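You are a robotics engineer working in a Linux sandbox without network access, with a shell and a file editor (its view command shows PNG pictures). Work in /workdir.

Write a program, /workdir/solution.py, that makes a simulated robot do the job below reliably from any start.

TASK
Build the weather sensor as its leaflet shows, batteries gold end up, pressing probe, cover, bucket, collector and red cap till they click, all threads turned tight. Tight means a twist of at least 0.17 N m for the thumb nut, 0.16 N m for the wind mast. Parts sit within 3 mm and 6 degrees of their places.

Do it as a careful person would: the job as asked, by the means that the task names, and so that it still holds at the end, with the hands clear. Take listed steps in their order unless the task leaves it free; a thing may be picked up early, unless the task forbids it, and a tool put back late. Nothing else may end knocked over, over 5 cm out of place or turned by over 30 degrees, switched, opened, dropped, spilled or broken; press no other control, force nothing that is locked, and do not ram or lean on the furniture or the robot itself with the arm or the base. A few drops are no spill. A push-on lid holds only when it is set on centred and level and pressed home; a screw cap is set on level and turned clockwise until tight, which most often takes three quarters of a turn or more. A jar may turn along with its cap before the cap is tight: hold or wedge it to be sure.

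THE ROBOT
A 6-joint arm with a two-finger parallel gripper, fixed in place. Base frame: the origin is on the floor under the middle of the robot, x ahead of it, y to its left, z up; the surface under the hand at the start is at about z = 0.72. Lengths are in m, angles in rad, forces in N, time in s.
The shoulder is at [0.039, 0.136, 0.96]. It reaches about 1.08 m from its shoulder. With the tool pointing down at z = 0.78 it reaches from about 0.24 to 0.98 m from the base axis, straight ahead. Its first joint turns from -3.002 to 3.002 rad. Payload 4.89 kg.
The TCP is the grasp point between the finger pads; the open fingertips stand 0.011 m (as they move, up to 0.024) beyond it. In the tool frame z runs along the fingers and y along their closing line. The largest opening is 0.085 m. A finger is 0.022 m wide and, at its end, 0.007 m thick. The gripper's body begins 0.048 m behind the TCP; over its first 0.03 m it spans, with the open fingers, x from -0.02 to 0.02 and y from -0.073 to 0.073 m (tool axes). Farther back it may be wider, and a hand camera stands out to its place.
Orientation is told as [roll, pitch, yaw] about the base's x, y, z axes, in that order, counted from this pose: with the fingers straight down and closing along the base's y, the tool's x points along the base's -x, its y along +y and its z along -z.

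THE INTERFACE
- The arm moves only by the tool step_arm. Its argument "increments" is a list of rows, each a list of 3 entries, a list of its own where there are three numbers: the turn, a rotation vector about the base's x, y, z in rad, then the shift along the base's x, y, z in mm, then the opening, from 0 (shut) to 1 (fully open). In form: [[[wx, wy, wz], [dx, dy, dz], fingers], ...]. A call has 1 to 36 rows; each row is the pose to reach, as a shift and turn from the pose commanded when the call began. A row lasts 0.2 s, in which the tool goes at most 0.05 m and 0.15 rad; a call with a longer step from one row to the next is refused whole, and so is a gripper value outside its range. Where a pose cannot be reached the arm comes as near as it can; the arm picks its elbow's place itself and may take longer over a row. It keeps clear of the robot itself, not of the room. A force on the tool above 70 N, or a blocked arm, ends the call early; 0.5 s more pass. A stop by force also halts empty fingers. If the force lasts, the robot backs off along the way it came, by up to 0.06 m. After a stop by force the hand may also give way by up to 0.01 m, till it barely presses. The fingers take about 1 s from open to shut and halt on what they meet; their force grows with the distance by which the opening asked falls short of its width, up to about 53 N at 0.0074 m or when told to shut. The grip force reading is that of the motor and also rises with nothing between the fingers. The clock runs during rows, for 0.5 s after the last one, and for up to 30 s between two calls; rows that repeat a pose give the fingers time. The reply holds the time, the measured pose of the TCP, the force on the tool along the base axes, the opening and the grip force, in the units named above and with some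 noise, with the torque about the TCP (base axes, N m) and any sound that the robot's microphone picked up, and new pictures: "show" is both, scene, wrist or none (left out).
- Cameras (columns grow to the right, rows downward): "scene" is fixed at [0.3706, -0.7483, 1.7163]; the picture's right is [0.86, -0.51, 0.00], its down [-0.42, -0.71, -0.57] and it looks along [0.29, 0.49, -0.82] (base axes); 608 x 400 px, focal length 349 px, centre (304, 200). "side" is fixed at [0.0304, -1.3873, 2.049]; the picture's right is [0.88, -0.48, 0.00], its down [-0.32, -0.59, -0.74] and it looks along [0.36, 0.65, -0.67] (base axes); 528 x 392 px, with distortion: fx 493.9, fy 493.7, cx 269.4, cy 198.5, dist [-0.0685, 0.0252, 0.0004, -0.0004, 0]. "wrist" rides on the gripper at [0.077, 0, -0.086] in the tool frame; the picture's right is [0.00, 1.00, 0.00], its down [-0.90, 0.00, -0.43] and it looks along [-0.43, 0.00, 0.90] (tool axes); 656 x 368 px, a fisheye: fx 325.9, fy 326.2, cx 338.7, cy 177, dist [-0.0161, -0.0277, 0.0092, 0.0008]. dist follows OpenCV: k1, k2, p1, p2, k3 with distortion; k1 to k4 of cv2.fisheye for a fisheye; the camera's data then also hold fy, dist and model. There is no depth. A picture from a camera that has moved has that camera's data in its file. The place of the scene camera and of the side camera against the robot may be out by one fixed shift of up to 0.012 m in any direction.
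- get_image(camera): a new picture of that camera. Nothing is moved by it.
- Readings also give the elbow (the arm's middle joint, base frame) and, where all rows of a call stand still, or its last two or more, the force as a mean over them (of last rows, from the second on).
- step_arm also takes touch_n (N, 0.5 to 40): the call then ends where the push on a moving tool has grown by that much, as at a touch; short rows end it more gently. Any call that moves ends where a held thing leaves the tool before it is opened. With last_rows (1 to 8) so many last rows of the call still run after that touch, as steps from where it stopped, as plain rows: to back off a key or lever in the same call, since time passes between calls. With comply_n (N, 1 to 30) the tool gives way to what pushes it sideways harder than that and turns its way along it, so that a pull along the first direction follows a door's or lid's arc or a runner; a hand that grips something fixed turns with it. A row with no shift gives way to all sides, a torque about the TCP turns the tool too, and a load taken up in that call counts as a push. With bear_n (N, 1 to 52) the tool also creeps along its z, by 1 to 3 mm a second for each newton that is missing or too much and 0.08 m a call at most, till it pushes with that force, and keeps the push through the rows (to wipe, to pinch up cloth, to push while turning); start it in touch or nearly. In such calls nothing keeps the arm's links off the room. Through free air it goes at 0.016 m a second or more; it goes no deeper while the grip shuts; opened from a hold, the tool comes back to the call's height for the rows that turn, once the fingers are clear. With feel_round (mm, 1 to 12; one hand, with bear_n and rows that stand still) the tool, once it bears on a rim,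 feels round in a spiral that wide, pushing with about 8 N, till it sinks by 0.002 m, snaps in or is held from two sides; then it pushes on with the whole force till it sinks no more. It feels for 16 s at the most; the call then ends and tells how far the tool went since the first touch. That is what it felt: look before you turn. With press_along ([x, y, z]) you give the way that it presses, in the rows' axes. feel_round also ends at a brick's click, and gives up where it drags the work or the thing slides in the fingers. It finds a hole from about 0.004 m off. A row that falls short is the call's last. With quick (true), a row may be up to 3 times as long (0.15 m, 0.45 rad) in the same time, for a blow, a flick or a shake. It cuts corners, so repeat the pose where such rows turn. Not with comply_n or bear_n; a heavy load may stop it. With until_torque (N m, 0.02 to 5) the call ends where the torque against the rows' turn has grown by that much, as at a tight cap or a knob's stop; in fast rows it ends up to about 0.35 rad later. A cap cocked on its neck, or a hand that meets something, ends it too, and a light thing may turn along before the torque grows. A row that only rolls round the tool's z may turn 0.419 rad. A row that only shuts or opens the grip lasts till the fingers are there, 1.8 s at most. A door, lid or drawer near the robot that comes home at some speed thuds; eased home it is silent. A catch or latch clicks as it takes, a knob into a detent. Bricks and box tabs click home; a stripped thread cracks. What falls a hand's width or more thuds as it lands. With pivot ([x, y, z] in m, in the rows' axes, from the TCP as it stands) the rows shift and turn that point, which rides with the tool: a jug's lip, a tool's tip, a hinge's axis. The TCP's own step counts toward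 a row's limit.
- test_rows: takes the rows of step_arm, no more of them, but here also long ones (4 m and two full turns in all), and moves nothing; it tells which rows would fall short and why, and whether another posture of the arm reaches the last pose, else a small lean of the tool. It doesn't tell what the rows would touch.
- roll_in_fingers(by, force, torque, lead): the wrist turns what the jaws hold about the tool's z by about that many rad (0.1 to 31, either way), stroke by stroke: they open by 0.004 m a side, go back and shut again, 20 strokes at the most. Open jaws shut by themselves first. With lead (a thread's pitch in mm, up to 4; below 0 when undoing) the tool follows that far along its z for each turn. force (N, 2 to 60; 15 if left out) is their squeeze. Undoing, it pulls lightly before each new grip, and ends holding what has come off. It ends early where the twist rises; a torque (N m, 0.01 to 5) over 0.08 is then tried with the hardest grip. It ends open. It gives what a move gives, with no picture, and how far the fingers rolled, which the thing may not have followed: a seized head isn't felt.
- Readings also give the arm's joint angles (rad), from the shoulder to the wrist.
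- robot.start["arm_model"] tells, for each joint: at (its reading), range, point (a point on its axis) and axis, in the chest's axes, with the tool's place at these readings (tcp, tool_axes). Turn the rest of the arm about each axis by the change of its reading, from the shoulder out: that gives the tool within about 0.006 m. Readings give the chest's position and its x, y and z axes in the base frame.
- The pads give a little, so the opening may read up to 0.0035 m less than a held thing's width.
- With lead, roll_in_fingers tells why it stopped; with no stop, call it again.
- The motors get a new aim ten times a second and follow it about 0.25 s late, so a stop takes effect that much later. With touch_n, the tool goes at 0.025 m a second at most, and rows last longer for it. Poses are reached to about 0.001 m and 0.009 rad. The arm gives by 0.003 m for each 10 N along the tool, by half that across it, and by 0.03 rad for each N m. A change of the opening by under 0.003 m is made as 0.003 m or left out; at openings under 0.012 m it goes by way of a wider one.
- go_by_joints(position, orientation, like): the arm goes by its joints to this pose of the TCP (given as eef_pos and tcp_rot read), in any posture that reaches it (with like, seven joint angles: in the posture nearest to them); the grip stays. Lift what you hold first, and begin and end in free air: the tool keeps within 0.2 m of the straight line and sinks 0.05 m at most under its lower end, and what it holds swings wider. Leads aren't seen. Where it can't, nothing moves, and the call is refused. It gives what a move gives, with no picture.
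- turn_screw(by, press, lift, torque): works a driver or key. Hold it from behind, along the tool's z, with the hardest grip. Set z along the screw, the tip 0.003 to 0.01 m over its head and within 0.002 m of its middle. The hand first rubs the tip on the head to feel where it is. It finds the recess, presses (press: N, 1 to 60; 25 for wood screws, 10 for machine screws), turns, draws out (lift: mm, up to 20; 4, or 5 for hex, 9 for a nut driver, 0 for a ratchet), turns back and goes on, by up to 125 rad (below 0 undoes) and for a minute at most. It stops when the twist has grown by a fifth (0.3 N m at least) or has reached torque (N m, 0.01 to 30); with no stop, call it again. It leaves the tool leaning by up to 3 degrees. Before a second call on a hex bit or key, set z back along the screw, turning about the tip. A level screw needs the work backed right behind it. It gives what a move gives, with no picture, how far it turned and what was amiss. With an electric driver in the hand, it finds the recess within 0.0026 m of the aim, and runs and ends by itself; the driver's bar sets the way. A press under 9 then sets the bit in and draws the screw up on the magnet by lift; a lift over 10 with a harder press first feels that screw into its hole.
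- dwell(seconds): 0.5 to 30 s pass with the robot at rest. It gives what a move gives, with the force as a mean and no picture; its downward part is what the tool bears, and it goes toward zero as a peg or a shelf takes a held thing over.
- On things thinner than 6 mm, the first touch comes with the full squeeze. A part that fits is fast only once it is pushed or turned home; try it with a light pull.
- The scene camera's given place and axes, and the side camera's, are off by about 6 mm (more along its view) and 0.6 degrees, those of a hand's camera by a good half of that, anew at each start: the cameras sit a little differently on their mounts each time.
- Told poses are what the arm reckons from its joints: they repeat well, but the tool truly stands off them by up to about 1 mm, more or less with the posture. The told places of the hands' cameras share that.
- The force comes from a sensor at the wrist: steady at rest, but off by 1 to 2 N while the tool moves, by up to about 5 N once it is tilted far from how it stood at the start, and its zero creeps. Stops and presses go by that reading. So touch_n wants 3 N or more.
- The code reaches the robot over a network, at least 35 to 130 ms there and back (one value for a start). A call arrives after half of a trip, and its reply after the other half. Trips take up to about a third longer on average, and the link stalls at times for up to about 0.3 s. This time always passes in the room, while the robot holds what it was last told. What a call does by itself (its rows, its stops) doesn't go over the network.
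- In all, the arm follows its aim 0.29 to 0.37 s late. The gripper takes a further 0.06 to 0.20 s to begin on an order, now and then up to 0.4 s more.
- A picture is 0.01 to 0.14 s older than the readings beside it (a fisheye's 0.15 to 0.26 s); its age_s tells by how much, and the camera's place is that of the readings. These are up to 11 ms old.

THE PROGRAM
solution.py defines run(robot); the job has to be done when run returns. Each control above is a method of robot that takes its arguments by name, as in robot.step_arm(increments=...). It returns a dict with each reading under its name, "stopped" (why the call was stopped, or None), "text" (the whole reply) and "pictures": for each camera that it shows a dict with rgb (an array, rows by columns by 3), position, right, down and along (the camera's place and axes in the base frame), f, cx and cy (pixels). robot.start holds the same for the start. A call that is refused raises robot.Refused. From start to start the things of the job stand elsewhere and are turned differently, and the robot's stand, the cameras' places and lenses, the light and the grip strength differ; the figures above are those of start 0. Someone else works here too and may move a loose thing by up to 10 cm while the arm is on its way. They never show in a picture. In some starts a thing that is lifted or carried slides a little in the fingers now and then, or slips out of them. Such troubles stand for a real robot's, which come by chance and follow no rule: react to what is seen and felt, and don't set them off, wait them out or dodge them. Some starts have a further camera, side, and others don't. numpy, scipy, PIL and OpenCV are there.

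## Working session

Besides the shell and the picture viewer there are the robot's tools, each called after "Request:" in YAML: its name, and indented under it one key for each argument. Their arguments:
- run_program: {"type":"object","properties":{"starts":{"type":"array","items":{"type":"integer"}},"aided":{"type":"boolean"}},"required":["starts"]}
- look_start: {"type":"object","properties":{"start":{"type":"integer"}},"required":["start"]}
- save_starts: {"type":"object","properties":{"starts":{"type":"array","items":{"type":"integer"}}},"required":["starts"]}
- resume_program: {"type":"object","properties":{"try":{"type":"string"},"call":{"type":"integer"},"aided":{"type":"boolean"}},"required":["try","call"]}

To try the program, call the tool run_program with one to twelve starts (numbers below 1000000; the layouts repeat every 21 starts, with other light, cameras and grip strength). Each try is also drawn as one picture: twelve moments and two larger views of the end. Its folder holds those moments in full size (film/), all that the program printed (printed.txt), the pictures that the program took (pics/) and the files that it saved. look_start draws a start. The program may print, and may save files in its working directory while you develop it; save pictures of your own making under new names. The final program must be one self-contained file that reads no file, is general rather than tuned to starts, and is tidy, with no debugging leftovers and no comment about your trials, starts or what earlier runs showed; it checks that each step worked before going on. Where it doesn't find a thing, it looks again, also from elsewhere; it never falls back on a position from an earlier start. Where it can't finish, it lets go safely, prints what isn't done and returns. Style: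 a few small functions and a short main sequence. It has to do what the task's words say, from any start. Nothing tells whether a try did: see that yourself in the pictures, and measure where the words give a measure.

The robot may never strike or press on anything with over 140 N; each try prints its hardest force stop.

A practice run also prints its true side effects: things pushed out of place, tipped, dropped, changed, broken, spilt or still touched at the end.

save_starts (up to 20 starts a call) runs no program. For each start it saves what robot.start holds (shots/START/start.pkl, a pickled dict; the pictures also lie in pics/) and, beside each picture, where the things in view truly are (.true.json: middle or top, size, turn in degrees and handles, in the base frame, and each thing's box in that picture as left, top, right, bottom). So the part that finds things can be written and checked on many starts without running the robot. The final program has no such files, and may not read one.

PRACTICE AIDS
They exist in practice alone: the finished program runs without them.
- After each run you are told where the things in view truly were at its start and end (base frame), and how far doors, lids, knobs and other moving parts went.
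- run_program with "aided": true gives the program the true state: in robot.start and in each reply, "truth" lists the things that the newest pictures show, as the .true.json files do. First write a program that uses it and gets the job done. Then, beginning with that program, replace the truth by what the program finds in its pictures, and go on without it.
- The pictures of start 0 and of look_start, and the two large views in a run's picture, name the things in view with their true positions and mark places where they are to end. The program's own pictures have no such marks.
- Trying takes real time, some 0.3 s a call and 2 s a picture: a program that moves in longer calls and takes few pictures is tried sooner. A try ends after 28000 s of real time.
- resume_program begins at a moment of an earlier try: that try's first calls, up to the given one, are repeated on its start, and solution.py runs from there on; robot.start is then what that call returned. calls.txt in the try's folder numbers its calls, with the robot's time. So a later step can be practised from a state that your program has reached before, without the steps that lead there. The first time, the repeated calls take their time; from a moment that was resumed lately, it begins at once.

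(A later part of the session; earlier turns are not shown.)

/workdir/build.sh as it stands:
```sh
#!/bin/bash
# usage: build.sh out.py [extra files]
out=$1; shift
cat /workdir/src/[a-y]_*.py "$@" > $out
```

```bash
cd /workdir && cat src/f_plan.py
```

```text
# ---------------------------------------------------------------- planning moves and grasps

class Hold(NamedTuple):
    """A place to pinch an upright part (mm), and the ways (degrees) that the jaws may face there."""
    height: float
    width: float
    yaws: tuple = tuple(range(0, 360, 15))
    out: float = 0.0
    mounts: bool = True


class Grasp(NamedTuple):
    tool: np.ndarray
    hold: Hold
    yaw: int
    opening: float = 0.0


ACROSS, LENGTHWISE = (0, 180), (90, 270)
HOLDS = {
    'probe': [Hold(27, 15.9)], 'plate': [Hold(9, 56.2, ACROSS)], 'roof': [Hold(9, 56.2, ACROSS)],
    'nut': [Hold(11, 25)], 'battery': [Hold(42, 14)],
    'cover': [Hold(40, 73.4, LENGTHWISE), Hold(40, 33.6, ACROSS, mounts=False),
              Hold(22, 73.4, LENGTHWISE, mounts=False), Hold(22, 33.6, ACROSS, mounts=False)],
    'bucket': [Hold(20, 22, ACROSS), Hold(15, 52, LENGTHWISE, mounts=False)],
    'collector': [Hold(height, 4, out=out, mounts=height > 40) for height in (80, 1) for out in both(41)],
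    'guard': [Hold(20, 14), Hold(1, 77.6, mounts=False)],
    'mast': [Hold(149, 11.8), Hold(70, 22, mounts=False)],
    'vane': [Hold(20, 21.8, ACROSS), Hold(29, 21.8, LENGTHWISE, mounts=False)],
    'rotor': [Hold(37, 21.2), Hold(3, 21.2, mounts=False)], 'cap': [Hold(11, 17.6)],
}
STAND = thing('stand')
LEANS = (0, -15, 15, -30, 30, -40, 40, -45, 45, -52, 52, -58, 58)


class Cell:
    """The arm, the loose things, the bracket with its mounted parts, and the held part (in the tool frame)."""

    def __init__(self, robot):
        self.arm = Arm(robot)
        View.mount = inverse(self.arm.pose) @ camera_pose(robot.start['pictures']['wrist'])
        self.level, self.edge, self.rounds = 0.72, None, 0
        self.loose, self.built, self.barred = [], [], []
        self.held = self.grasp = self.source = None

    @property
    def things(self):
        return [STAND, *self.built, *self.loose]

    @property
    def bracket(self):
        return self.built[0]

    def others(self, body):
        return [other for other in self.things if other is not body]

    def replace(self, old, *new):
        self.loose = [body for body in self.loose if body is not old] + list(new)

    def move_bracket(self, pose):
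        change = pose @ inverse(self.bracket.pose)
        self.built = [body.at(change @ body.pose) for body in self.built]

    def is_on_table(self, body):
        return depth_within(self.edge, body.points[:, :2]).min() > 0.01


def robot_at(joints, width):
    """The fingers, and the rest of the robot."""
    *links, tool = frames(joints)
    rest = [Body('arm', pieces, pose) for pieces, pose in zip(LINKS, links)]
    return [hand(tool, width, FINGERS)], [hand(tool, width, BEHIND_FINGERS), *rest]


def room_at(cell, tool, width, obstacles, part=None):
    """The room that the robot has at a pose where the fingers may touch the table and a part."""
    joints = joints_for(tool, 0.05)
    if joints is None or any((length(gap(tool, pose).reshape(2, 3)) < (0.012, 0.2)).all() for pose in cell.barred):
        return -1.0
    fingers, rest = robot_at(joints, width)
    solid = [*obstacles, table_at(cell.level)] + ([part] if part else [])
    return min(clearance(fingers, obstacles), clearance(rest, solid))


def route(cell, goal):
    """Tool poses, a row apart, that lead to the goal through free air."""
    obstacles = [*cell.things, table_at(cell.level)]
    widths = np.linspace(cell.arm.width, cell.arm.width if cell.held else cell.arm.asked, 3)

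    @cache
    def room(joints):
        fingers, rest = robot_at(joints, widths[0])
        tool = fingers[0].pose
        riding = [cell.held.at(tool @ cell.held.pose)] if cell.held else [hand(tool, width) for width in widths[1:]]
        return clearance(fingers + rest + riding, obstacles, 0.025)

    @cache
    def is_free(start, end, share):
        least = min(room(start), room(end))
        needed = min(share * least, least - MM)
        way = np.linspace(start, end, 3 * len(sweep(start, end)) + 1)[1:-1]
        return all(room(tuple(joints)) >= needed for joints in way)

    def exits(joints):
        tool = frames(joints)[3]
        inward = unit((SHOULDER - tool[:3, 3]) * (1, 1, 0))
        ways = [joints_for(shift(up * Z + back * inward) @ tool) for up, back in
                ((0.04, 0), (0.1, 0), (0.06, 0.06), (0.16, 0.03), (0.1, -0.08), (0.16, 0.14), (0.27, 0.1), (0.3, 0.25))]
        ways += [(joints[0], 0, 1.5, 1.5, np.pi / 2, joints[5])]
        ways += [np.r_[0.8 * way[0], way[1:]] for way in ways[:5] if way is not None and abs(way[0]) > 1.4]
        return [tuple(way) for way in [joints, *ways] if way is not None and room(tuple(way)) > 0.018]

    def span(way):
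        return sum(abs(np.diff(way, axis=0) * (5, 4, 3, 2, 2, 1)).max(1) + 0.01 * length(np.diff(way, axis=0)))

    start, end = joints_for(cell.arm.aim), tuple(joints_for(goal))
    start = tuple(cell.arm.joints if start is None else start)
    ways = sorted(((start, a, b, end) for a in exits(start) for b in exits(end)), key=span)
    for share, way in product((0.85, 0.4), ways):
        legs = [(a, b) for a, b in zip(way, way[1:]) if a != b]
        if all(is_free(a, b, share) for a, b in legs):
            return [frames(joints)[3] for a, b in legs for joints in sweep(a, b) + [b]]
    raise Trouble('no free way for the arm')


def track(cell, start, end, radius):
    """Corners of a line over the table that keeps a load off other things and off the edge where it can."""
    heights = np.zeros(GRID.shape[:2], np.float32)
    for corners in (corners for body in cell.built + cell.loose for corners in body.corners):
        heights = np.maximum(heights, covered([corners]) * float(corners[:, 2].max() - cell.level))
    heights = cv2.dilate(heights, cv2.getStructuringElement(cv2.MORPH_ELLIPSE, (2 * int(radius / CELL) + 7,) * 2))
    inset = CELL * cv2.distanceTransform(np.uint8(covered([cell.edge])), cv2.DIST_L2, 3)
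    handy = abs(length(GRID - SHOULDER[:2]) - 0.6) < 0.26
    risk = 1 + 3 * (heights > 0) + 60 * heights + 12 * np.clip(1 - inset / 0.09, 0, 1) + 10 * ~handy
    spots = np.vstack([start, end, GRID[::12, ::12][(handy & (inset > 0))[::12, ::12]]])
    legs, costs = spots - spots[:, None], 0
    for share in np.linspace(0.02, 0.98, 25):
        column, row = np.int32((spots[:, None] + share * legs - GRID[0, 0]) / CELL).transpose(2, 0, 1)
        costs += risk[row, column] * length(legs) / 25
    following, corners = dijkstra(costs + 0.03, indices=1, return_predecessors=True)[1], [0]
    while corners[-1] != 1:
        corners.append(following[corners[-1]])
    return spots[corners]


def low_route(cell, goal):
    """Tool poses that carry the held part to the goal as low as things allow, so that it cannot fall far."""
    arm, table = cell.arm, table_at(cell.level)

    def load(tool):
        return cell.held.at(tool @ cell.held.pose)

    def has_room(tool, margin):
        joints = joints_for(tool)
        return joints is not None and clearance([*sum(robot_at(joints, arm.width), []), load(tool)],
                                                [*cell.things, table]) >= margin

    def lowest(joints, spot):
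        tool = frames(joints)[3]
        tool = laid(load(tool), spot, cell.level).pose @ inverse(cell.held.pose)
        return next((pose for height in np.arange(0.016, 0.4, 0.008) if has_room(pose := raised(tool, height), 0.015)),
                    None)

    first, last = load(arm.aim), load(goal)
    corners = track(cell, first.middle[:2], last.middle[:2], length((first.points - first.middle)[:, :2]).max())
    walked = np.r_[0, np.cumsum(length(np.diff(corners, axis=0)))]
    count = max(int(walked[-1] / 0.012), 2 * len(sweep(arm.joints, joints_for(goal)))) + 2
    spots = np.transpose([np.interp(np.linspace(0, walked[-1], count), walked, axis) for axis in corners.T])
    poses = [arm.aim, *map(lowest, np.linspace(arm.joints, joints_for(goal), count)[1:-1], spots[1:-1]), goal]
    if any(pose is None for pose in poses):
        return None
    needed, apart = np.array([pose[2, 3] for pose in poses]), abs(np.arange(count) - np.arange(count)[:, None])
    heights = np.max(needed - 0.03 * np.maximum(apart - 1, 0), axis=1)
    poses = [raised(pose, height - pose[2, 3]) for pose, height in zip(poses, heights)]
    poses = paced([arm.aim, *poses, goal], 0.025)
    return poses if all(has_room(pose, 4 * MM) for pose in poses[1:]) else None


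@cache
def stable_ups(kind):
    """The directions, in a part's own axes, that point up when it rests."""
    return [Z] + [(turn(np.r_[rest, 0] * DEG) @ turn(spin * DEG * Z))[2, :3] for rest in RESTS.get(kind, [])
                  for spin in range(0, 360, PERIODS.get(kind, 15) if rest != UPSIDE_DOWN else 360)]


def at_rest(cell, part):
    """A part as it would lie on the bare table."""
    up = max((part.pose[:3, :3] @ up for up in stable_ups(part.kind)), key=lambda up: up[2])
    return laid(part.at(plumb(up) @ part.pose), part.middle[:2], cell.level)


def is_flat(cell, part):
    return abs(at_rest(cell, part).points - part.points).max() < 3 * MM


def standoff(part, tool):
    """How far back the hand waits so that it is clear of the part and sees it."""
    return max(0.05, 0.04 - carry(inverse(tool), part.points)[:, 2].min())


def pinch_places(part):
    """Each hold and yaw that leaves the jaws fairly level, with its frame: y along the jaws, x level."""
    rolls = part.kind not in PERIODS and abs(part.pose[2, 2]) < 0.8
    for hold in HOLDS[part.kind]:
        for yaw in hold.yaws:
            place = part.pose @ turn(yaw * DEG * Z) @ shift(0, hold.out * MM, hold.height * MM)
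            x, y, z = place[:3, 1]
            if abs(z) < (0.5 if not rolls else 0.3 if hold.width > 20 else 0.14):
                yield hold, yaw, shift(place[:3, 3]) @ turn(np.arctan2(-x, y) * Z) @ turn(np.arcsin(z) * X)


def pinches(cell, part, slant):
    """The grasps that are within reach and at most slant degrees off the part's axis."""
    for (hold, yaw, frame), lean in product(pinch_places(part), LEANS):
        width = hold.width * MM
        tool = backed(frame @ turn(lean * DEG * Y) @ DOWN, tip(width) - 8 * MM)
        if angle_between(-tool[:3, 2], part.pose[:3, 2]) < (slant + 0.1) * DEG:
            lowest = min(hand(tool, opening, FINGERS).points[:, 2].min() for opening in (width, width + 0.02))
            tool = raised(tool, max(0, cell.level + 1.2 * MM - lowest))
            if joints_for(tool) is not None:
                yield Grasp(tool, hold, yaw)


def snug(grasp):
    """An opening that is just clear of the part."""
    return min((grasp.hold.width + 8) * MM, FULL_OPENING)


def awkwardness(grasp):
    joints, lean = joints_for(grasp.tool), angle_between(-grasp.tool[:3, 2], Z)
    return (6 * (lean + abs(grasp.tool[2, 1])) + 0.25 * abs(joints[5]) + 5 * max(0, 0.4 - joints[2])
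            + 1.5 * (not grasp.hold.mounts))


def grasps(cell, part, obstacles, slant=180):
    """The pinches for which the arm has room, the best first."""
    options = sorted(pinches(cell, part, slant), key=awkwardness)
    fits = [(20, 5 * MM, 0), (8, 1.5 * MM, 0)] + [(8, 0.5 * MM, 4 * MM)] * (not is_flat(cell, part))
    for (slack, margin, shallow), grasp in product(fits, options):
        tool, opening = backed(grasp.tool, shallow), min((grasp.hold.width + slack) * MM, FULL_OPENING)
        if clearance([hand(tool, snug(grasp), FINGERS)], [part]) > -3.5 * MM and all(
                room_at(cell, backed(tool, back), opening, obstacles, part) > margin
                for back in np.linspace(0, standoff(part, tool), 3)):
            yield grasp._replace(tool=tool, opening=opening)


def mounting_ways(cell, seated):
    """The grasps from straight above that leave the most room and a free view with a part on its seat."""
    def merit(grasp):
        room = room_at(cell, raised(grasp.tool, 3 * MM), snug(grasp), cell.things)
        camera = (grasp.tool @ View.mount)[:3, 3]
        sight = Body('sight', [Piece('air', camera / MM, seated.points / MM)], shift(0.03 * Z))
        return min(room, 10 * MM) - 2 * MM * awkwardness(grasp) - 6 * MM * (clearance([sight], cell.built) < 0)

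    ways = [(merit(grasp), grasp) for grasp in pinches(cell, seated, 5) if grasp.hold.mounts]
    ways.sort(key=lambda way: -way[0])
    return [grasp for score, grasp in ways if score > ways[0][0] - 2 * MM]


def mounting_grasps(cell, part, obstacles, ways):
    """The grasps on a part that suit one of the mounting ways, and the part's turn on its seat then."""
    for grasp, way in ((grasp, way) for grasp in grasps(cell, part, obstacles, 8) for way in ways):
        if way.hold == grasp.hold and (way.yaw - grasp.yaw) % PERIODS.get(part.kind, 15) == 0:
            yield grasp, turn((way.yaw - grasp.yaw) * DEG * Z)


def roomy_spots(cell, part, obstacles):
    """Places on the table, well within reach, that have room around them and make for short ways."""
    spots = np.mgrid[0:1:0.02, -0.9:0.9:0.02].reshape(2, -1).T
    margins = np.min([depth_within(cell.edge, spots)]
                     + [-depth_within(body.points[:, :2], spots) for body in obstacles], axis=0)
    ways = length(spots - part.middle[:2]) + length(spots - cell.bracket.middle[:2])
    scores = (np.minimum(margins, 0.09) - 0.04 * ways
              - 0.5 * np.maximum(abs(length(spots - SHOULDER[:2]) - 0.62) - 0.18, 0))
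    scores[margins < 0.035] = -np.inf
    for _ in range(16):
        if np.isfinite(scores.max()):
            spot = spots[np.argmax(scores)]
            scores[length(spots - spot) < 0.06] = -np.inf
            yield spot


def rests_from(part, grasp):
    """The part turned in the ways that it can be set down from a grasp.

    A part that cannot lie on its side is turned over by setting it on its edge, past the point of balance.
    """
    back, jaws = (part.pose[:3, :3].T @ grasp.tool[:3, axis] * sign for axis, sign in ((2, -1), (1, 1)))
    ups = [up for up in stable_ups(part.kind) if angle_between(up, back) < 59 * DEG and abs(up @ jaws) < 0.13]
    if not any(up[2] > -0.5 for up in ups) and angle_between(Z, back) < 130 * DEG:
        ups += [carry(turn(unit(np.cross(back, Z)) * lean * DEG), back) for lean in (62, 57, 52)]
    return [part.at(plumb(part.pose[:3, :3] @ up) @ part.pose) for up in ups]


def set_downs(cell, attitude, relative, grasp, obstacles, spots):
    """A part as it could be set down at the spots by a tool that is posed relative to it."""
    start = joints_for(grasp.tool)
    turned = [attitude.at(turn(yaw * DEG * Z) @ attitude.pose) for yaw in range(0, 360, 20)]
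    for spot in spots:
        options = [laid(body, spot, cell.level) for body in turned]
        reached = [(placed, joints) for placed in options if (joints := joints_for(placed.pose @ relative)) is not None]
        for placed, _ in sorted(reached, key=lambda option: length(option[1] - start)):
            tool = placed.pose @ relative
            ways = (tool, raised(tool, 0.03), backed(tool, standoff(placed, tool)))
            if (clearance([placed], obstacles) > 0.015 and cell.is_on_table(placed)
                    and all(room_at(cell, way, grasp.opening, obstacles) > 6 * MM for way in ways)):
                yield placed


def is_handy(cell, obstacles, ways, part):
    """Whether a part that rests like this can be mounted, or else be turned further towards upright."""
    tilt = angle_between(part.pose[:3, 2], Z) / DEG
    if tilt < 5:
        return any(mounting_grasps(cell, part, obstacles, ways))
    return tilt < 78 or any(grasps(cell, part, obstacles, 46 if tilt < 100 else 129))


def regrasp_plan(cell, part, suits):
    """A grasp, and a place that suits to set the part down, as upright as can be; or None."""
    def tilt_left(option):
        return round(angle_between(option[1].pose[:3, 2], Z) / (10 * DEG))

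    obstacles = cell.others(part)
    spots = list(roomy_spots(cell, part, obstacles))
    options = [(grasp, attitude) for grasp in grasps(cell, part, obstacles) for attitude in rests_from(part, grasp)]
    for _, group in groupby(sorted(options, key=tilt_left), key=tilt_left):
        for grasp, attitude in islice(group, 8):
            relative = inverse(part.pose) @ grasp.tool
            for placed in islice(set_downs(cell, attitude, relative, grasp, obstacles, spots), 40):
                if suits(placed):
                    return grasp, placed
    return None


def drag_plan(cell, part, obstacles):
    """A pose for the shut fingertips on top of a part, and a shift that brings the part into reach; or None."""
    top = np.r_[part.core.mean(0)[:2], part.core[1, 2]]
    tools = [fingertips_on(top, heading, lean) for lean in (30, 20, 36, 42, 50, 58, 10)
             for heading in sorted(range(-90, 91, 10), key=abs)]
    tools = [tool for tool in tools
             if all(room_at(cell, backed(tool, back), 0, obstacles, part) > 4 * MM for back in (0, 0.06))]
    if not tools:
        return None
    inward, tight = unit((SHOULDER - top) * (1, 1, 0)), min(clearance([part], obstacles), 4 * MM) - 0.5 * MM
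    for distance, bearing in product((0.04, 0.07, 0.11, 0.16), sorted(range(-150, 181, 30), key=abs)):
        moves = [shift(share * distance * carry(turn(bearing * DEG * Z), inward)) for share in np.linspace(0.1, 1, 10)]
        end = part.at(moves[-1] @ part.pose)
        if (cell.is_on_table(end) and clearance([end], obstacles) > 0.01
                and all(clearance([part.at(move @ part.pose)], obstacles) > tight for move in moves)
                and all(any(grasps(cell, at_rest(cell, end.at(nudge(end.pose, np.r_[0, 0, 0, yaw * DEG * Z]))),
                                   obstacles)) for yaw in (-10, 10))):
            for tool in tools:
                if all(room_at(cell, move @ tool, 0, obstacles) > 4 * MM for move in moves):
                    return tool, moves[-1]
    return None


def clearing_plan(cell, part):
    """Another part that bars the way to this one, with a grasp and a better place for it; or None."""
    def is_aside(placed):
        return clearance([placed], [part, other, *robot], 0.06) >= 0.06

    for other in sorted(cell.loose, key=lambda body: length(body.middle - part.middle)):
        if other is not part and other.kind in HOLDS:
            rest = [body for body in cell.others(part) if body is not other]
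            if access := next(grasps(cell, part, rest), None) or drag_plan(cell, part, rest):
                robot = sum(robot_at(joints_for(access[0]), FULL_OPENING), [])
                if plan := regrasp_plan(cell, other, is_aside):
                    return other, *plan
    return None


def facing(target, distance, heading, lean):
    """The tool pointed at a target: heading degrees off the way from the robot, leaning that way."""
    bearing = np.arctan2(*(target - SHOULDER)[1::-1]) + heading * DEG
    return backed(shift(target) @ turn(bearing * Z) @ turn(-lean * DEG * Y) @ DOWN, distance)


def fingertips_on(point, heading, lean):
    """The tool with the lower edge of its shut fingertips on a point."""
    return facing(point, tip(0), heading, lean) @ shift(-11 * MM * X)
```

```bash
cd /workdir && cat src/g_look.py src/h_handle.py
```

```text
# ---------------------------------------------------------------- looking around

OVERHEAD = 0.38
# Kinds that look alike are searched together, so that the better match wins at each place.
SEARCH_ORDER = [group.split('/') for group in
                'leaflet collector plate/roof mast cover rotor guard vane bucket probe nut cap battery block'.split()]


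def run_through(cell, poses, **options):
    stop = cell.arm.follow(poses, **options)
    if stop:
        raise Trouble(stop)


def travel(cell, goal, width=None):
    """Goes to a pose through free air."""
    if width is not None:
        cell.arm.asked = width
    if joints_for(goal) is None:
        raise Trouble('a place is out of reach')
    run_through(cell, cell.held and low_route(cell, goal) or route(cell, goal))


def look(cell):
    cell.arm.follow([cell.arm.aim], show='wrist')
    return View(cell.arm.reading, cell.arm.pose)


def tour(cell, stations):
    """Pictures from those tool poses that the open hand can get to."""
    for tool in stations:
        if room_at(cell, tool, FULL_OPENING, cell.things) > 0.015:
            with suppress(Trouble):
                travel(cell, tool, FULL_OPENING)
                yield look(cell)


def overview(cell):
    """Pictures of the whole table from high above, from other places each time."""
    skew, cell.rounds = 9 * np.sin(2.0 * cell.rounds), cell.rounds + 1
    arcs = ((0.43, 14, np.linspace(77, -77, 8)), (0.70, 0, np.linspace(-90, 90, 10)))
    centre = shift(*SHOULDER[:2], cell.level + OVERHEAD)
    return list(tour(cell, [centre @ turn((bearing + skew) * DEG * Z) @ shift(radius * X) @ turn(lean * DEG * Y) @ DOWN
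                            for radius, lean, bearings in arcs for bearing in bearings]))


def find_bracket(cell, survey, mounting=0 * MOUNTING):
    """Finds the bracket, with all that is mounted on it."""
    model, mount = thing('bracket'), View.mount
    if cell.built:
        back = inverse(cell.bracket.pose)
        model = Body('bracket', [Piece(piece.colour, carry(back, corners) / MM) for body in cell.built
                                 for piece, corners in zip(body.pieces, body.corners)], np.eye(4))
    matches = survey.matches([model], 1, []) + [survey.verify(model.at(old.pose), []) for old in cell.built[:1]]
    for _, lead in sorted(matches, key=merit_of, reverse=True):
        bracket, share = fit(lead, survey.views, [], mounting=mounting)
        if share + survey.agreement(bracket, []) > 1.15:
            cell.built = cell.built or [model]
            return cell.move_bracket(bracket.pose)
        View.mount = mount
    raise Trouble('the bracket is not to be seen')


def calibrate(cell, views):
    """Finds the bracket, and measures on it how the camera sits on the hand and how high the table is."""
    survey = Survey(views, cell.level)
    find_bracket(cell, survey, MOUNTING)
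    cell.loose = [body for _, body in survey.matches([thing('leaflet')], 1, cell.built)[:1]]
    ends = carry(cell.bracket.pose, np.array([(-0.12, 0, 0.04), (0.12, 0, 0.04)]))
    sides = ((-100, 0), (0, 0), (0, 35), (90, 35), (100, 0))
    views = views + list(tour(cell, [facing(end, 0.17, heading * way, lean)
                                     for end, way in zip(ends, (1, -1)) for heading, lean in sides]))
    bracket, _ = fit(cell.bracket, views, cell.loose, ON_TABLE + np.r_[3 * MM * Z, 0, 0, 0], mounting=MOUNTING)
    cell.move_bracket(bracket.pose)
    cell.level, cell.edge = bracket.pose[2, 3], survey.edge


def take_stock(cell, survey, kinds):
    """Finds the loose things of the given kinds. Clear matches come first, as they explain others away."""
    cell.loose, missing = [], list(kinds)
    for needed, group in product((SURE, LIKELY), SEARCH_ORDER):
        models, count = [thing(kind) for kind in group if kind in missing], sum(map(missing.count, group))
        for merit, body in survey.matches(models, count, cell.built + cell.loose) if count else ():
            if merit > needed and body.kind in missing:
                missing.remove(body.kind)
                cell.loose.append(body)


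def close_views(cell, part):
    """Pictures of a part from up to four sides; of a lying part, two of them face its ends."""
    heading = (np.arctan2(*part.pose[1::-1, 2]) - np.arctan2(*(part.middle - SHOULDER)[1::-1])) / DEG
    heading *= abs(part.pose[2, 2]) < 0.8
    distance = 0.08 + 0.5 * np.ptp(part.points, axis=0).max()
    return [view for side in range(0, 360, 90) for view in islice(tour(cell, [
        facing(part.middle, distance, heading + side + aside, lean)
        for lean, aside in product((30, 10, 45, -10, 58), (0, 30, -30, 55, -55))]), 1)]


def either_way(part):
    """The part, and the part with its two ends swapped if it can lie like that."""
    yield part
    lying = abs(part.pose[2, 2]) < 0.8 and part.kind not in END_MARKS
    if lying or UPSIDE_DOWN in RESTS.get(part.kind, []):
        axis, middle = Z if lying else part.pose[:3, 0], part.core.mean(0)
        swapped = part.at(shift(middle) @ turn(np.pi * axis) @ shift(-middle) @ part.pose)
        yield laid(swapped, swapped.middle[:2], part.points[:, 2].min())


def inspect(cell, part):
    """Looks closely at a part and settles how it lies; returns it."""
    views, others = close_views(cell, part), cell.others(part)
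    survey = Survey(views, cell.level, cell.edge)

    def best_of(matches):
        return max(matches, key=lambda match: match[0] + end_mark(views, match[1], others))

    leads = [part] + [body for _, body in survey.matches([thing(part.kind)], 1, others, part.middle)[:1]]
    merit, seen = best_of(survey.verify(way, others) for lead in leads for way in either_way(lead))
    if merit < 0.7 or clearance([seen], others) < 8 * MM:
        tilted_merit, tilted = survey.propped(thing(part.kind), (part if merit < LIKELY else seen).middle, others)
        if tilted_merit > max(merit + 0.2, 0.6):
            merit, seen = best_of(survey.settle(way, others, PROPPED) for way in either_way(tilted))
    if merit < LIKELY:
        raise Trouble(f'the {part.kind} is not where it was')
    cell.replace(part, seen)
    return seen


def seek(cell, kind, spots):
    """Looks closely for a missing part around one spot after the other, and once more where it shows."""
    for spot in spots:
        with suppress(Trouble):
            return inspect(cell, inspect(cell, laid(thing(kind), spot[:2], cell.level)))


# ---------------------------------------------------------------- handling parts

def is_holding(cell):
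    return cell.held is not None and -4 * MM < cell.arm.width - cell.grasp.hold.width * MM < 3 * MM


def check_grip(cell):
    if not is_holding(cell):
        raise Trouble(f'the {cell.held.kind} is not properly in the fingers')


def measure_held(cell, view):
    """Measures how the part sits in the fingers now. It is taken to have slid only where that clearly shows."""
    check_grip(cell)
    part = cell.held.at(view.tool @ cell.held.pose)
    kept, kept_share = fit(part, [view], cell.things, 0.1 * IN_FINGERS, view.tool, reaches=(2, 2))
    options = [(max(kept_share, 0.23), kept)]
    for sag, doubt in ((0, 0.12), (4, 0.32), (8, 0.32), (12, 0.32)):
        slid, share = fit(part.at(raised(part.pose, -sag * MM)), [view], cell.things, IN_FINGERS, view.tool)
        options.append((share - doubt, slid))
    _, part = max(options, key=merit_of)
    cell.held = part.at(inverse(view.tool) @ part.pose)
    return part


def approach(cell, part, tool, opening):
    """Goes near a part and looks at it once more; returns the part and the tool pose, both corrected."""
    travel(cell, backed(tool, standoff(part, tool)), opening)
    seen, share = fit(part, [look(cell)], cell.others(part))
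    if share < FAINT:
        raise Trouble(f'the {part.kind} is not where it was')
    cell.replace(part, seen)
    return seen, seen.pose @ inverse(part.pose) @ tool


def close_in(cell, part, tool, near, far):
    """Feels for a part from near to far. If the tool falls short of its pose, that pose counts as barred."""
    arm = cell.arm
    arm.line(near, 0.02)
    stop = arm.line(far, 4 * MM, touch_n=5)
    if stop in HINDRANCES or gap(arm.pose, tool)[:3] @ unit(gap(near, far)[:3]) > 4 * MM:
        cell.barred.append(tool)
        raise Trouble(f'the fingers cannot get at the {part.kind}')


def seize(cell, part, grasp):
    arm = cell.arm
    part, tool = approach(cell, part, grasp.tool, grasp.opening)
    close_in(cell, part, tool, backed(tool, 0.025), tool)
    arm.grip(0)
    cell.replace(part)
    view = look(cell)
    part, _ = fit(part, [view], cell.things, 0.15 * ON_TABLE, reaches=(6, 4, 2, 2))
    cell.held, cell.grasp, cell.source = part.at(inverse(view.tool) @ part.pose), grasp, None
    if not is_holding(cell):
        cell.barred.append(tool)
    check_grip(cell)


def pick(cell, part, grasp):
    seize(cell, part, grasp)
    cell.source = cell.held.at(cell.arm.pose @ cell.held.pose)
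    lifts = [backed(cell.arm.aim, 0.022)] + [raised(cell.arm.aim, height) for height in np.arange(0.02, 0.2, 0.02)]
    clear = (tool for tool in lifts if clearance([cell.held.at(tool @ cell.held.pose)], cell.things) > 0)
    run_through(cell, paced([cell.arm.aim, next(clear, lifts[0])], 0.012))


def release(cell, part, opening):
    """Lets go of a part that stands, and backs off."""
    arm = cell.arm
    arm.grip(opening)
    cell.held = None
    arm.line(backed(arm.aim, standoff(part, arm.aim)), 0.02)


def set_down(cell, placed):
    arm = cell.arm
    travel(cell, raised(placed.pose, 0.018) @ inverse(cell.held.pose))
    measure_held(cell, look(cell))
    tool = placed.pose @ inverse(cell.held.pose)
    run_through(cell, paced([arm.aim, raised(tool, 8 * MM)], 0.01))
    arm.line(raised(tool, -4 * MM), 2 * MM, touch_n=3)
    check_grip(cell)
    release(cell, placed, cell.grasp.opening)
    cell.loose.append(placed)
    return placed


def relocate(cell, part, grasp, placed):
    """Moves a part to another place on the table; returns it as it is seen there."""
    pick(cell, part, grasp)
    return inspect(cell, set_down(cell, placed))


def drag(cell, part, tool, move):
    """Presses lightly on top of a part and slides it over the table."""
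    arm = cell.arm
    part, tool = approach(cell, part, tool, 0.04)
    arm.grip(0)
    close_in(cell, part, tool, raised(tool, 8 * MM), raised(tool, -0.012))
    arm.follow([arm.aim] * 3 + paced([arm.aim, move @ arm.aim], 5 * MM), bear_n=9, press_along=[0, 0, -1])
    arm.note(arm.reading)
    moved = part.at(shift(gap(tool, arm.aim)[:3] * (1, 1, 0)) @ part.pose)
    cell.replace(part, moved)
    arm.line(backed(raised(arm.aim, 0.015), 0.05), 0.02)
    return moved


def fetch(cell, seated):
    """Gets a part into the fingers so that it can be mounted; returns its turn on the seat."""
    ways = mounting_ways(cell, seated)
    parts = [body for body in cell.loose if body.kind == seated.kind]
    if not parts:
        raise Trouble(f'no {seated.kind} is to be seen')
    part = min(parts, key=lambda body: (clearance([body], cell.built) > 3 * MM,
                                        not any(mounting_grasps(cell, body, cell.others(body), ways)),
                                        length(body.middle - seated.middle)))
    if not part.upright:
        part = inspect(cell, part)
    for _ in range(14):
        for grasp, twist in mounting_grasps(cell, part, cell.others(part), ways):
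            pick(cell, part, grasp)
            return twist
        if plan := regrasp_plan(cell, part, partial(is_handy, cell, cell.others(part), ways)):
            part = relocate(cell, part, *plan)
        elif plan := drag_plan(cell, part, cell.others(part)):
            part = inspect(cell, drag(cell, part, *plan))
        elif plan := clearing_plan(cell, part):
            relocate(cell, *plan)
        else:
            break
    raise Trouble(f'the {part.kind} cannot be taken')
```

```bash
cd /workdir && cat src/i_build.py; cat dev/spy.py
```

```text
# ---------------------------------------------------------------- mounting

class Step(NamedTuple):
    """A part, its place on the bracket, and the height of what it goes over or into (mm)."""
    kind: str
    place: tuple
    mouth: float
    yaw: float = 0.0
    clicks: bool = False
    spins: bool = False  # It turns freely on its seat.
    feels: bool = False  # It catches so close to its seat that it always has to feel its way in.
    thread: tuple = ()   # The pitch in mm and the torque to reach in N m.
    proud: float = 5.0   # How high it may stand above its seat before it is fastened.
    drop: float = 0.0    # The height from which it is left to slide down by itself.

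    @property
    def rise(self):
        return (self.mouth - self.place[2]) * MM

    def seat(self, cell):
        return cell.bracket.pose @ shift(np.array(self.place) * MM) @ turn(self.yaw * DEG * Z)


TRIES = 6
STEPS = [
    Step('probe', (-135, 0, 40), 49, clicks=True, feels=True, proud=8),
    Step('plate', (-135, 0, 40), 142, proud=8, drop=5),
    *[Step('plate', (-135, 0, z), 142) for z in (55, 70, 85, 100)],
    Step('roof', (-135, 0, 115), 142),
    *[Step('nut', (x, 0, 129), 142, thread=(1.0, 0.25), proud=10) for x in (-169, -101)],
    *[Step('battery', (-35, y, 40), 66) for y in (0, -21, 21)],
    Step('cover', (-35, 0, 40), 90, yaw=90, clicks=True),
    Step('bucket', (135, 0, 40), 49, clicks=True),
    Step('collector', (135, 0, 40), 68, clicks=True),
    Step('guard', (135, 0, 107.4), 126),
    Step('mast', (37, 0, 40), 57, thread=(1.5, 0.22), proud=10),
    Step('vane', (37, 0, 171), 249, spins=True),
    Step('rotor', (37, 0, 197.8), 249, spins=True),
    Step('cap', (37, 0, 245.2), 249, clicks=True, proud=3),
]


def line_up(cell, pose):
    """Brings the held part to a pose, more exactly than one move does."""
    arm = cell.arm
    run_through(cell, paced([arm.aim, pose @ inverse(cell.held.pose)], 0.01), touch_n=8)
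    for _ in range(6):
        miss = gap(arm.pose @ cell.held.pose, pose)
        if length(miss[:2]) < 0.3 * MM and abs(miss[3:]).max() < 0.4 * DEG:
            return
        aim = nudge(arm.aim, miss * (0.6, 0.6, 0, 0.4, 0.4, 0.4))
        run_through(cell, [shift(2 * MM, 2 * MM, 2 * MM) @ aim, aim])


def look_on_seat(cell, step):
    """The best match, as (merit, body), for a part that is on its seat or caught above it."""
    seat = step.seat(cell)
    survey = Survey(close_views(cell, thing(step.kind, seat)), cell.level, cell.edge)
    heights = np.arange(0, step.rise + 8 * MM, 9 * MM)
    yaws = range(0, PERIODS[step.kind], 30) if step.spins else [0]
    return max((survey.settle(thing(step.kind, raised(seat, height) @ turn(yaw * DEG * Z)), cell.things, CAUGHT)
                for height, yaw in product(heights, yaws)), key=merit_of)


def height_over(cell, seat):
    return (cell.arm.pose @ cell.held.pose)[2, 3] - seat[2, 3]


def slide_home(cell, step, seat):
    """Lowers the held part and feels for the way where it catches; tells whether it got to its seat."""
    arm, home = cell.arm, step.proud * MM
    for _ in range(3):
        depth = height_over(cell, seat) - (step.drop or -5) * MM
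        arm.line(raised(arm.aim, -depth), 4 * MM, touch_n=5)
        check_grip(cell)
        caught = height_over(cell, seat)
        if caught > home or step.feels:
            arm.follow([arm.aim] * 3, bear_n=8, feel_round=3)
            arm.note(arm.reading)
        if height_over(cell, seat) <= home or height_over(cell, seat) > caught - 1.5 * MM:
            break
    return height_over(cell, seat) <= home


def draw_out(cell, step):
    height = step.rise + 0.015 - height_over(cell, step.seat(cell))
    run_through(cell, paced([cell.arm.aim, raised(cell.arm.aim, height)], 0.01))


def insert(cell, step, twist):
    """Measures the held part and the bracket in one picture, and puts the part on its seat."""
    for _ in range(4):
        travel(cell, raised(step.seat(cell) @ twist, step.rise + 0.02) @ inverse(cell.held.pose))
        view = look(cell)
        part = measure_held(cell, view)
        bracket, share = fit(cell.bracket, [view], [*cell.others(cell.bracket), part], reaches=(5, 3, 2, 2))
        if share < FAINT:
            raise Trouble('the bracket is not where it was')
        cell.move_bracket(bracket.pose)
        seat = step.seat(cell) @ twist
        line_up(cell, raised(seat, step.rise + 3 * MM))
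        if slide_home(cell, step, seat):
            return thing(step.kind, seat)
        draw_out(cell, step)
    raise Trouble(f'the {step.kind} does not go on')


def press(arm, *forces):
    """Presses harder and harder till a click is heard."""
    for force in forces:
        if not arm.clicked:
            arm.follow([arm.aim] * 8, bear_n=force)
            arm.note(arm.reading)


def press_with_fingertips(cell, part):
    """Presses on the top of a part, with the fingers spread if it is one that is held by its rim."""
    arm, width = cell.arm, max(0, 2 * abs(cell.grasp.hold.out) - 7) * MM
    top = np.r_[part.pose[:2, 3], part.points[:, 2].max() + tip(width)]
    tool = shift(top) @ turn(np.arctan2(-arm.aim[0, 1], arm.aim[1, 1]) * Z) @ DOWN
    arm.line(raised(tool, 0.02), width=width)
    arm.grip(width)
    arm.line(raised(tool, -5 * MM), 4 * MM, touch_n=5)
    press(arm, 25, 40, 52)
    arm.line(raised(tool, 0.04), 0.02)


def tighten(cell, part, lead, torque):
    """Turns a part on its thread till it is tight."""
    arm = cell.arm
    for _ in range(6):
        text = arm.note(arm.robot.roll_in_fingers(by=31, force=15, torque=torque, lead=lead))
        arm.asked = arm.width
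        if 'rose to the torque' in text:
            return
    raise Trouble(f'the {part.kind} does not get tight')


def confirm(cell, step, part):
    """Checks by eye that a part sits on its seat; where one picture leaves doubt, from several sides."""
    def sits(merit, seen):
        return merit > 0.4 and seen.pose[2, 3] < part.pose[2, 3] + 3.5 * MM

    seen, share = fit(part, [look(cell)], cell.things, CAUGHT, reaches=(6, 4, 2, 2))
    if not sits(share, seen) and not sits(*look_on_seat(cell, step)):
        raise Trouble(f'the {step.kind} is not on its seat')


def fasten(cell, step, part):
    """Screws or presses home the part that the fingers hold on its seat, and lets go of it."""
    arm = cell.arm
    if step.thread:
        tighten(cell, part, *step.thread)
    elif step.clicks and not cell.grasp.hold.out:
        press(arm, 25, 40)
    release(cell, part, snug(cell.grasp))
    if step.clicks and not arm.clicked:
        press_with_fingertips(cell, part)
        if not arm.clicked:
            raise Trouble(f'the {step.kind} does not click')
    confirm(cell, step, part)


def resume(cell, step, part):
    """Finishes with a part that was left on its seat or above it."""
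    seat = step.seat(cell)
    twist = turn(gap(seat, part.pose)[5] * Z * step.spins)
    seated = thing(step.kind, seat @ twist)
    if step.thread or step.clicks or part.pose[2, 3] > seat[2, 3] + 5 * MM:
        part = part.at(raised(seated.pose, part.pose[2, 3] - seat[2, 3]))
        grasp = mounting_ways(cell, part)[0]
        cell.loose.append(part)
        seize(cell, part, grasp._replace(opening=snug(grasp)))
        if not slide_home(cell, step, seat):
            draw_out(cell, step)
            insert(cell, step, twist)
        fasten(cell, step, seated)
    return seated


def mount(cell, step):
    twist = fetch(cell, thing(step.kind, step.seat(cell)))
    cell.arm.clicked = False
    part = insert(cell, step, twist)
    fasten(cell, step, part)
    return part


def let_go(cell):
    """Frees the hand after a mishap. A part still held goes back to its place, or else straight down."""
    arm = cell.arm
    if is_holding(cell) and cell.source:
        with suppress(Trouble):
            set_down(cell, cell.source)
    if is_holding(cell):
        arm.line(raised(arm.aim, cell.level - arm.aim[2, 3]), 5 * MM, touch_n=4)
    if cell.held:
        arm.grip(snug(cell.grasp))
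        cell.held = None
    away = backed(arm.aim, 0.05)
    arm.line(away if room_at(cell, away, arm.width, [STAND]) > 0.01 else raised(arm.aim, 0.04), 0.02)


def get_bearings(cell, steps):
    """Finds the bracket and the parts that are yet to be mounted. Those that have moved get a closer look."""
    views = overview(cell)
    if cell.edge is None:
        calibrate(cell, views)
        survey = Survey(views, cell.level, cell.edge)
    else:
        survey = Survey(views, cell.level, cell.edge)
        find_bracket(cell, survey)
    before = cell.loose
    take_stock(cell, survey, ['leaflet', 'block', *[step.kind for step in steps]])
    for part in cell.loose if cell.rounds > 1 else ():
        if part.kind in HOLDS and not any(old.kind == part.kind and length(old.middle - part.middle) < 5 * MM
                                          for old in before):
            try:
                inspect(cell, part)
            except Trouble:
                cell.replace(part)
    return survey


def recover(cell, steps):
    """Looks for everything anew after a mishap, and does the first of the steps."""
    step, mishap = steps[0], cell.arm.aim[:3, 3]
    survey = get_bearings(cell, steps)
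    if sum(body.kind == step.kind for body in cell.loose) < sum(other.kind == step.kind for other in steps):
        merit, part = look_on_seat(cell, step)
        if merit > 0.5:
            return resume(cell, step, part)
        hints = [body.middle for _, body in survey.matches([thing(step.kind)], 1, cell.things)[:2]]
        seek(cell, step.kind, [mishap, *hints, *carry(cell.bracket.pose, np.outer((-0.13, 0, 0.13), X))])
    return mount(cell, step)


def complete(cell, steps):
    """Does the first of the steps, and tries again if that goes wrong; returns the mounted part."""
    cell.barred = []
    for attempt in range(TRIES):
        try:
            if not cell.built:
                get_bearings(cell, steps)
            return recover(cell, steps) if attempt else mount(cell, steps[0])
        except Exception as trouble:
            print(f'{steps[0].kind}: {trouble}')
            let_go(cell)
    raise Trouble('giving up')


def run(robot):
    cell, steps = Cell(robot), list(STEPS)
    home = raised(cell.arm.aim, cell.level + OVERHEAD - cell.arm.aim[2, 3])
    cell.arm.line(home)
    with suppress(Trouble):
        while steps:
            part = complete(cell, steps)
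            cell.built.append(part)
            steps.pop(0)
    with suppress(Trouble):
        travel(cell, home, FULL_OPENING)
    if steps:
        print('Not done:', ', '.join(step.kind for step in steps))


# ======== development only
import pickle, resource, time, sys, base64, zlib, warnings, builtins, traceback
warnings.filterwarnings('ignore','Gimbal')
LOG=[]; TRUE=[None]; CALLS=[0]; CELLS=[None]; CHECK={}; TRACE=[]; NOTES=[]
STD={'t','eef_pos','tcp_rot','wrist_force','mean force','wrist_torque','opening','grip_force','joint angles','elbow',"joints allow a turn about the tool's z of",'chest position','chest axes','truth'}
def trace(*a): TRACE.append(' '.join(map(str,a)))
def print(*a):
    t=' '.join(map(str,a)); trace('!!',t); NOTES.append(f'#{CALLS[0]} '+t.replace('stopped in row','row').replace('the held thing left the tool; the commanded pose is now the measured one','SLIP')[:55])
def show(pose): return f"({pose[0,3]*1e3:.1f},{pose[1,3]*1e3:.1f},{pose[2,3]*1e3-720:.1f}) {np.round(Rotation.from_matrix(pose[:3,:3]).as_euler('ZYX',degrees=True),1).tolist()}"
def mmdeg(g): return np.round(g*[1e3,1e3,1e3,1/DEG,1/DEG,1/DEG],1).tolist()
def caller():
    f=sys._getframe(2); names=[]
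    while f and len(names)<2:
        if f.f_code.co_name not in('close_in','follow','line','grip','call','run_through','wrapped','<module>','<genexpr>','<listcomp>'): names.append(f.f_code.co_name)
        f=f.f_back
    return '<'.join(names)
class Spy:
    def __init__(s,robot): s.robot=robot; s.start=robot.start; s.Refused=robot.Refused
    def __getattr__(s,name):
        def call(**k):
            who=caller(); cell=CELLS[0]
            try: l=getattr(s.robot,name)(**k)
            except s.Refused as e: trace('REFUSED',who,e); raise
            CALLS[0]+=1
            if 'eef_pos' in l:
                extra=[x.replace('the force on the tool changed by as much as was asked','TOUCH').split('; the commanded pose')[0][:300] for x in l['text'].split('\n') if x and x.split(':')[0] not in STD and 'so far' not in x]
                opts={a:b for a,b in k.items() if a not in('increments','show')}
                if extra or opts or who.split('<')[0] not in('look','travel'):
                    p=l['eef_pos']; trace(f"  #{CALLS[0]} {who} {opts or ''} t={l['t']:.0f} ({p[0]*1e3:.1f},{p[1]*1e3:.1f},{p[2]*1e3-720:.1f}) F={np.round(l['wrist_force'],1).tolist()} Tz={l['wrist_torque'][2]} w={l['opening']*1e3:.1f} g={l['grip_force']:.0f}",*extra)
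            if l.get('truth') and cell and cell.held and l.get('pictures'):
                tool=Arm(type('R',(),dict(start=l))).pose; P=carry(tool@cell.held.pose,np.array([(0,0,0),(0,0,SHAPES[cell.held.kind][0].points[:,2].max())])); own=thing(cell.held.kind).points; c=carry(tool@cell.held.pose,(own.min(0)+own.max(0))/2)
                t=min(l['truth'] if isinstance(l['truth'],list) else l['truth']['things'],key=lambda t:length(np.array(t['centre'])-c))
                if length(np.array(t['centre'])-c)<.03: trace('   truth',t['name'][:12],'in tool',((np.array(t['centre'])-c)@tool[:3,:3]*1e3).round(1).tolist(),'tilt',t.get('tilt'))
            if l.get('pictures') and cell:
                TRUE[0]=l.get('truth')
                r=dict(l); r['pictures']={n:{**p,'rgb':cv2.imencode('.png',p['rgb'])[1]} for n,p in l['pictures'].items()}
                LOG.append(0)
                with open('views.pkl','ab') as f: pickle.dump(dict(call=CALLS[0],tag=who,reply=r,mount=View.mount,things=[(b.kind,b.pose) for b in cell.things],held=cell.held and (cell.held.kind,cell.held.pose)),f)
            return l
        return call
_fit=fit
def fit(body,views,others,*a,**k):
    new,q=_fit(body,views,others,*a,**k); who=sys._getframe(1).f_code.co_name
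    if who!='settle':
        g=gap(body.pose,new.pose)
        if who=='seize': a=(0,views[0].tool)
        if len(a)>1 and a[1] is not None: g=(g.reshape(2,3)@a[1][:3,:3]).ravel()
        trace(f'  fit {who} {body.kind} q={q:.2f} moved {mmdeg(g)} pic {len(LOG)-1}'+(f' mount {(View.mount[:3,3]*1e3).round(1)}' if 'mounting' in k else ''))
    return new,q
def true_near(b):
    T=TRUE[0] and (TRUE[0] if isinstance(TRUE[0],list) else TRUE[0]['things']); c=(b.points.min(0)+b.points.max(0))/2
    return [(t['name'][-7:],round(length(np.array(t['centre'])-c)*1e3),t.get('tilt')) for t in T or () if length(np.array(t['centre'])-c)<.04 and b.kind in t['name']]
def wrap(name,before=None,after=None,space=None):
    f=getattr(space,name) if space else globals()[name]
    def wrapped(*a,**k):
        if before: before(*a,**k)
        r=f(*a,**k)
        if after: after(r,*a,**k)
        return r
    setattr(space,name,wrapped) if space else globals().__setitem__(name,wrapped)
def checkpoint(cell,tag):
    d={k:v for k,v in vars(cell).items() if k not in('arm','loose','built','held','source','grasp')}; kp=lambda b:b and (b.kind,b.pose)
    CHECK[CALLS[0]]=dict(tag=tag,loose=[kp(b) for b in cell.loose],built=[kp(b) for b in cell.built],mount=View.mount,rest=d,asked=cell.arm.asked)
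    trace(f'== {tag} {STEPS[tag].kind if tag!="end" else ""} at call {CALLS[0]} real {time.time()-T0:.0f}s cpu {time.process_time():.0f}s rss {resource.getrusage(0).ru_maxrss>>10}'); dump(False)
def restore(cell):
    c=pickle.loads(zlib.decompress(base64.b64decode(STATE))); CALLS[0]=c['call']
    cell.loose,cell.built=[[thing(*t) for t in c[k]] for k in('loose','built')]; View.mount=c['mount']; vars(cell).update(c['rest']); cell.arm.asked=c['asked']
    return c['tag']
def dump(full=True):
    open('trace.txt','w').write('\n'.join(TRACE)+'\n')
    pickle.dump(dict(check=CHECK),open('log.pkl','wb'))
wrap('mount',lambda cell,step:checkpoint(cell,STEPS.index(step)))
SEATS=False
wrap('mount',lambda cell,step:SEATS and look_on_seat(cell,step),lambda r,cell,step:SEATS and look_on_seat(cell,step))
wrap('resume',lambda cell,step,part:trace(' resume',step.kind))
wrap('propped',None,lambda r,s,m,a,k:trace('  propped',m.kind,round(r[0],2),r[1] and show(r[1].pose),'pic',len(LOG)-1),Survey)
wrap('seek',lambda cell,kind,spots:trace(' seek',kind),lambda r,cell,kind,spots:trace(' sought',r and show(r.pose)))
wrap('inspect',None,lambda r,cell,part:trace('  inspected',r.kind,(r.middle*1e3).round().tolist(),r.pose[:3,2].round(2).tolist(),'pic',len(LOG)-1,true_near(r)))
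wrap('let_go',lambda cell:sys.exc_info()[0] not in(Trouble,None) and trace(traceback.format_exc()))
DROP=0; DROPPED=[]; EACH=1; UPTO=20; RNG=np.random.default_rng(); _run_through=run_through; NOW=[0]
def run_through(cell,poses,**k):
    """practice of the recovery: the fingers open at a random moment of a carry"""
    if DROP and cell.held and DROPPED.count(NOW[0])<EACH and sys._getframe(1).f_code.co_name=='travel' and len(poses)>3 and RNG.random()<DROP:
        DROPPED.append(NOW[0]); n=min(RNG.integers(1,len(poses)*1.1+1),len(poses)); _run_through(cell,poses[:n])
        trace(f' DROP {cell.held.kind} {n}/{len(poses)} at',(carry(inverse(cell.bracket.pose),cell.held.at(cell.arm.pose@cell.held.pose).middle)*1e3).round().tolist())
        cell.arm.follow([cell.arm.aim]*4,snug(cell.grasp)); cell.arm.line(raised(cell.arm.aim,.03)); raise Trouble('test drop')
    _run_through(cell,poses,**k)
_complete=complete; GROUPS=(0,9,13,16,20); SKIP=[0]; FAILED=[]
def complete(cell,steps):
    NOW[0]=n=20-len(steps)
    if not DROP: return _complete(cell,steps)
    try:
        if UPTO>n>=SKIP[0]: return _complete(cell,steps)
    except Trouble:
        FAILED.append(steps[0].kind); trace(' FAILED',steps[0].kind); SKIP[0]=min(g for g in GROUPS if g>n)
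    return thing('cap',shift(0,0,-1))
wrap('matches',None,lambda r,s,m,n,k,*a:trace('  matches',m[0].kind,[(b.kind[0]*(len(m)>1),round(float(q),2),*(b.middle[:2]*1e3).round().astype(int).tolist(),round(b.pose[2,2])) for q,b in r]),Survey)
wrap('verify',None,lambda r,s,b,k:len(s.views)<6 and sys._getframe(3).f_code.co_name=='inspect' and trace('  verify',b.kind,round(r[0],2),(r[1].middle*1e3).round(),r[1].pose[:3,2].round(2),'pic',len(LOG)-1),Survey)
wrap('end_mark',None,lambda r,v,b,o:b.kind in END_MARKS and trace('   hollow',round(float(r),2)))
wrap('low_route',None,lambda r,cell,g:trace('  low_route',r and (len(r),[round((p[2,3]-.72)*1e3) for p in r[::2]])))
wrap('clearing_plan',None,lambda r,cell,part:trace(' clearing',r and r[0].kind))
wrap('drag',lambda cell,part,tool,move:trace(' drag',part.kind,show(tool),(move[:2,3]*1e3).round()))
wrap('set_down',lambda cell,placed:trace('  set_down',placed.kind,show(placed.pose)))
wrap('look_on_seat',None,lambda r,cell,step:trace('  on_seat',step.kind,round(r[0],2),mmdeg(gap(step.seat(cell),r[1].pose)),'pic',len(LOG)-1))
wrap('seize',lambda cell,part,g:trace(f' pick {part.kind} r={length(part.middle[:2]-SHOULDER[:2]):.3f} up={part.pose[2,2]:.0f} lean={np.arccos(min(1,-g.tool[2,2]))/DEG:.0f} open={g.opening*1e3:.0f} hold={g.hold.width}'))
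wrap('slide_home',None,lambda r,cell,step,seat:trace('   foot',r,mmdeg(gap(seat,cell.arm.pose@cell.held.pose))))
_run=run; _Cell=Cell
class Cell(_Cell):
    def __init__(s,robot): super().__init__(robot); CELLS[0]=s
def resumed(robot):
    cell=Cell(robot); steps=STEPS[restore(cell):LAST]
    while steps: part=complete(cell,STEPS[STEPS.index(steps[0]):]); cell.built.append(part); steps.pop(0)
def run(robot):
    pass
    try: (resumed if STATE else _run)(Spy(robot))
    except Exception as e: trace(traceback.format_exc()); NOTES.append('CRASH '+repr(e)[:100])
    finally:
        checkpoint(CELLS[0],'end'); dump(); builtins.print(f'built {len(CELLS[0].built)-1}/20',*(FAILED if DROP else NOTES[-5:]),sep='; ')
T0=time.time(); STATE=None; LAST=None
```

```bash
cd /workdir && ./build.sh solution.py dev/spy.py && python -c "import ast;ast.parse(open('solution.py').read())" && grep -n "^DROP=" solution.py && cp -r src src_025
```

```text
1844:DROP=0; DROPPED=[]; EACH=1; UPTO=20; RNG=np.random.default_rng(); _run_through=run_through; NOW=[0]
```

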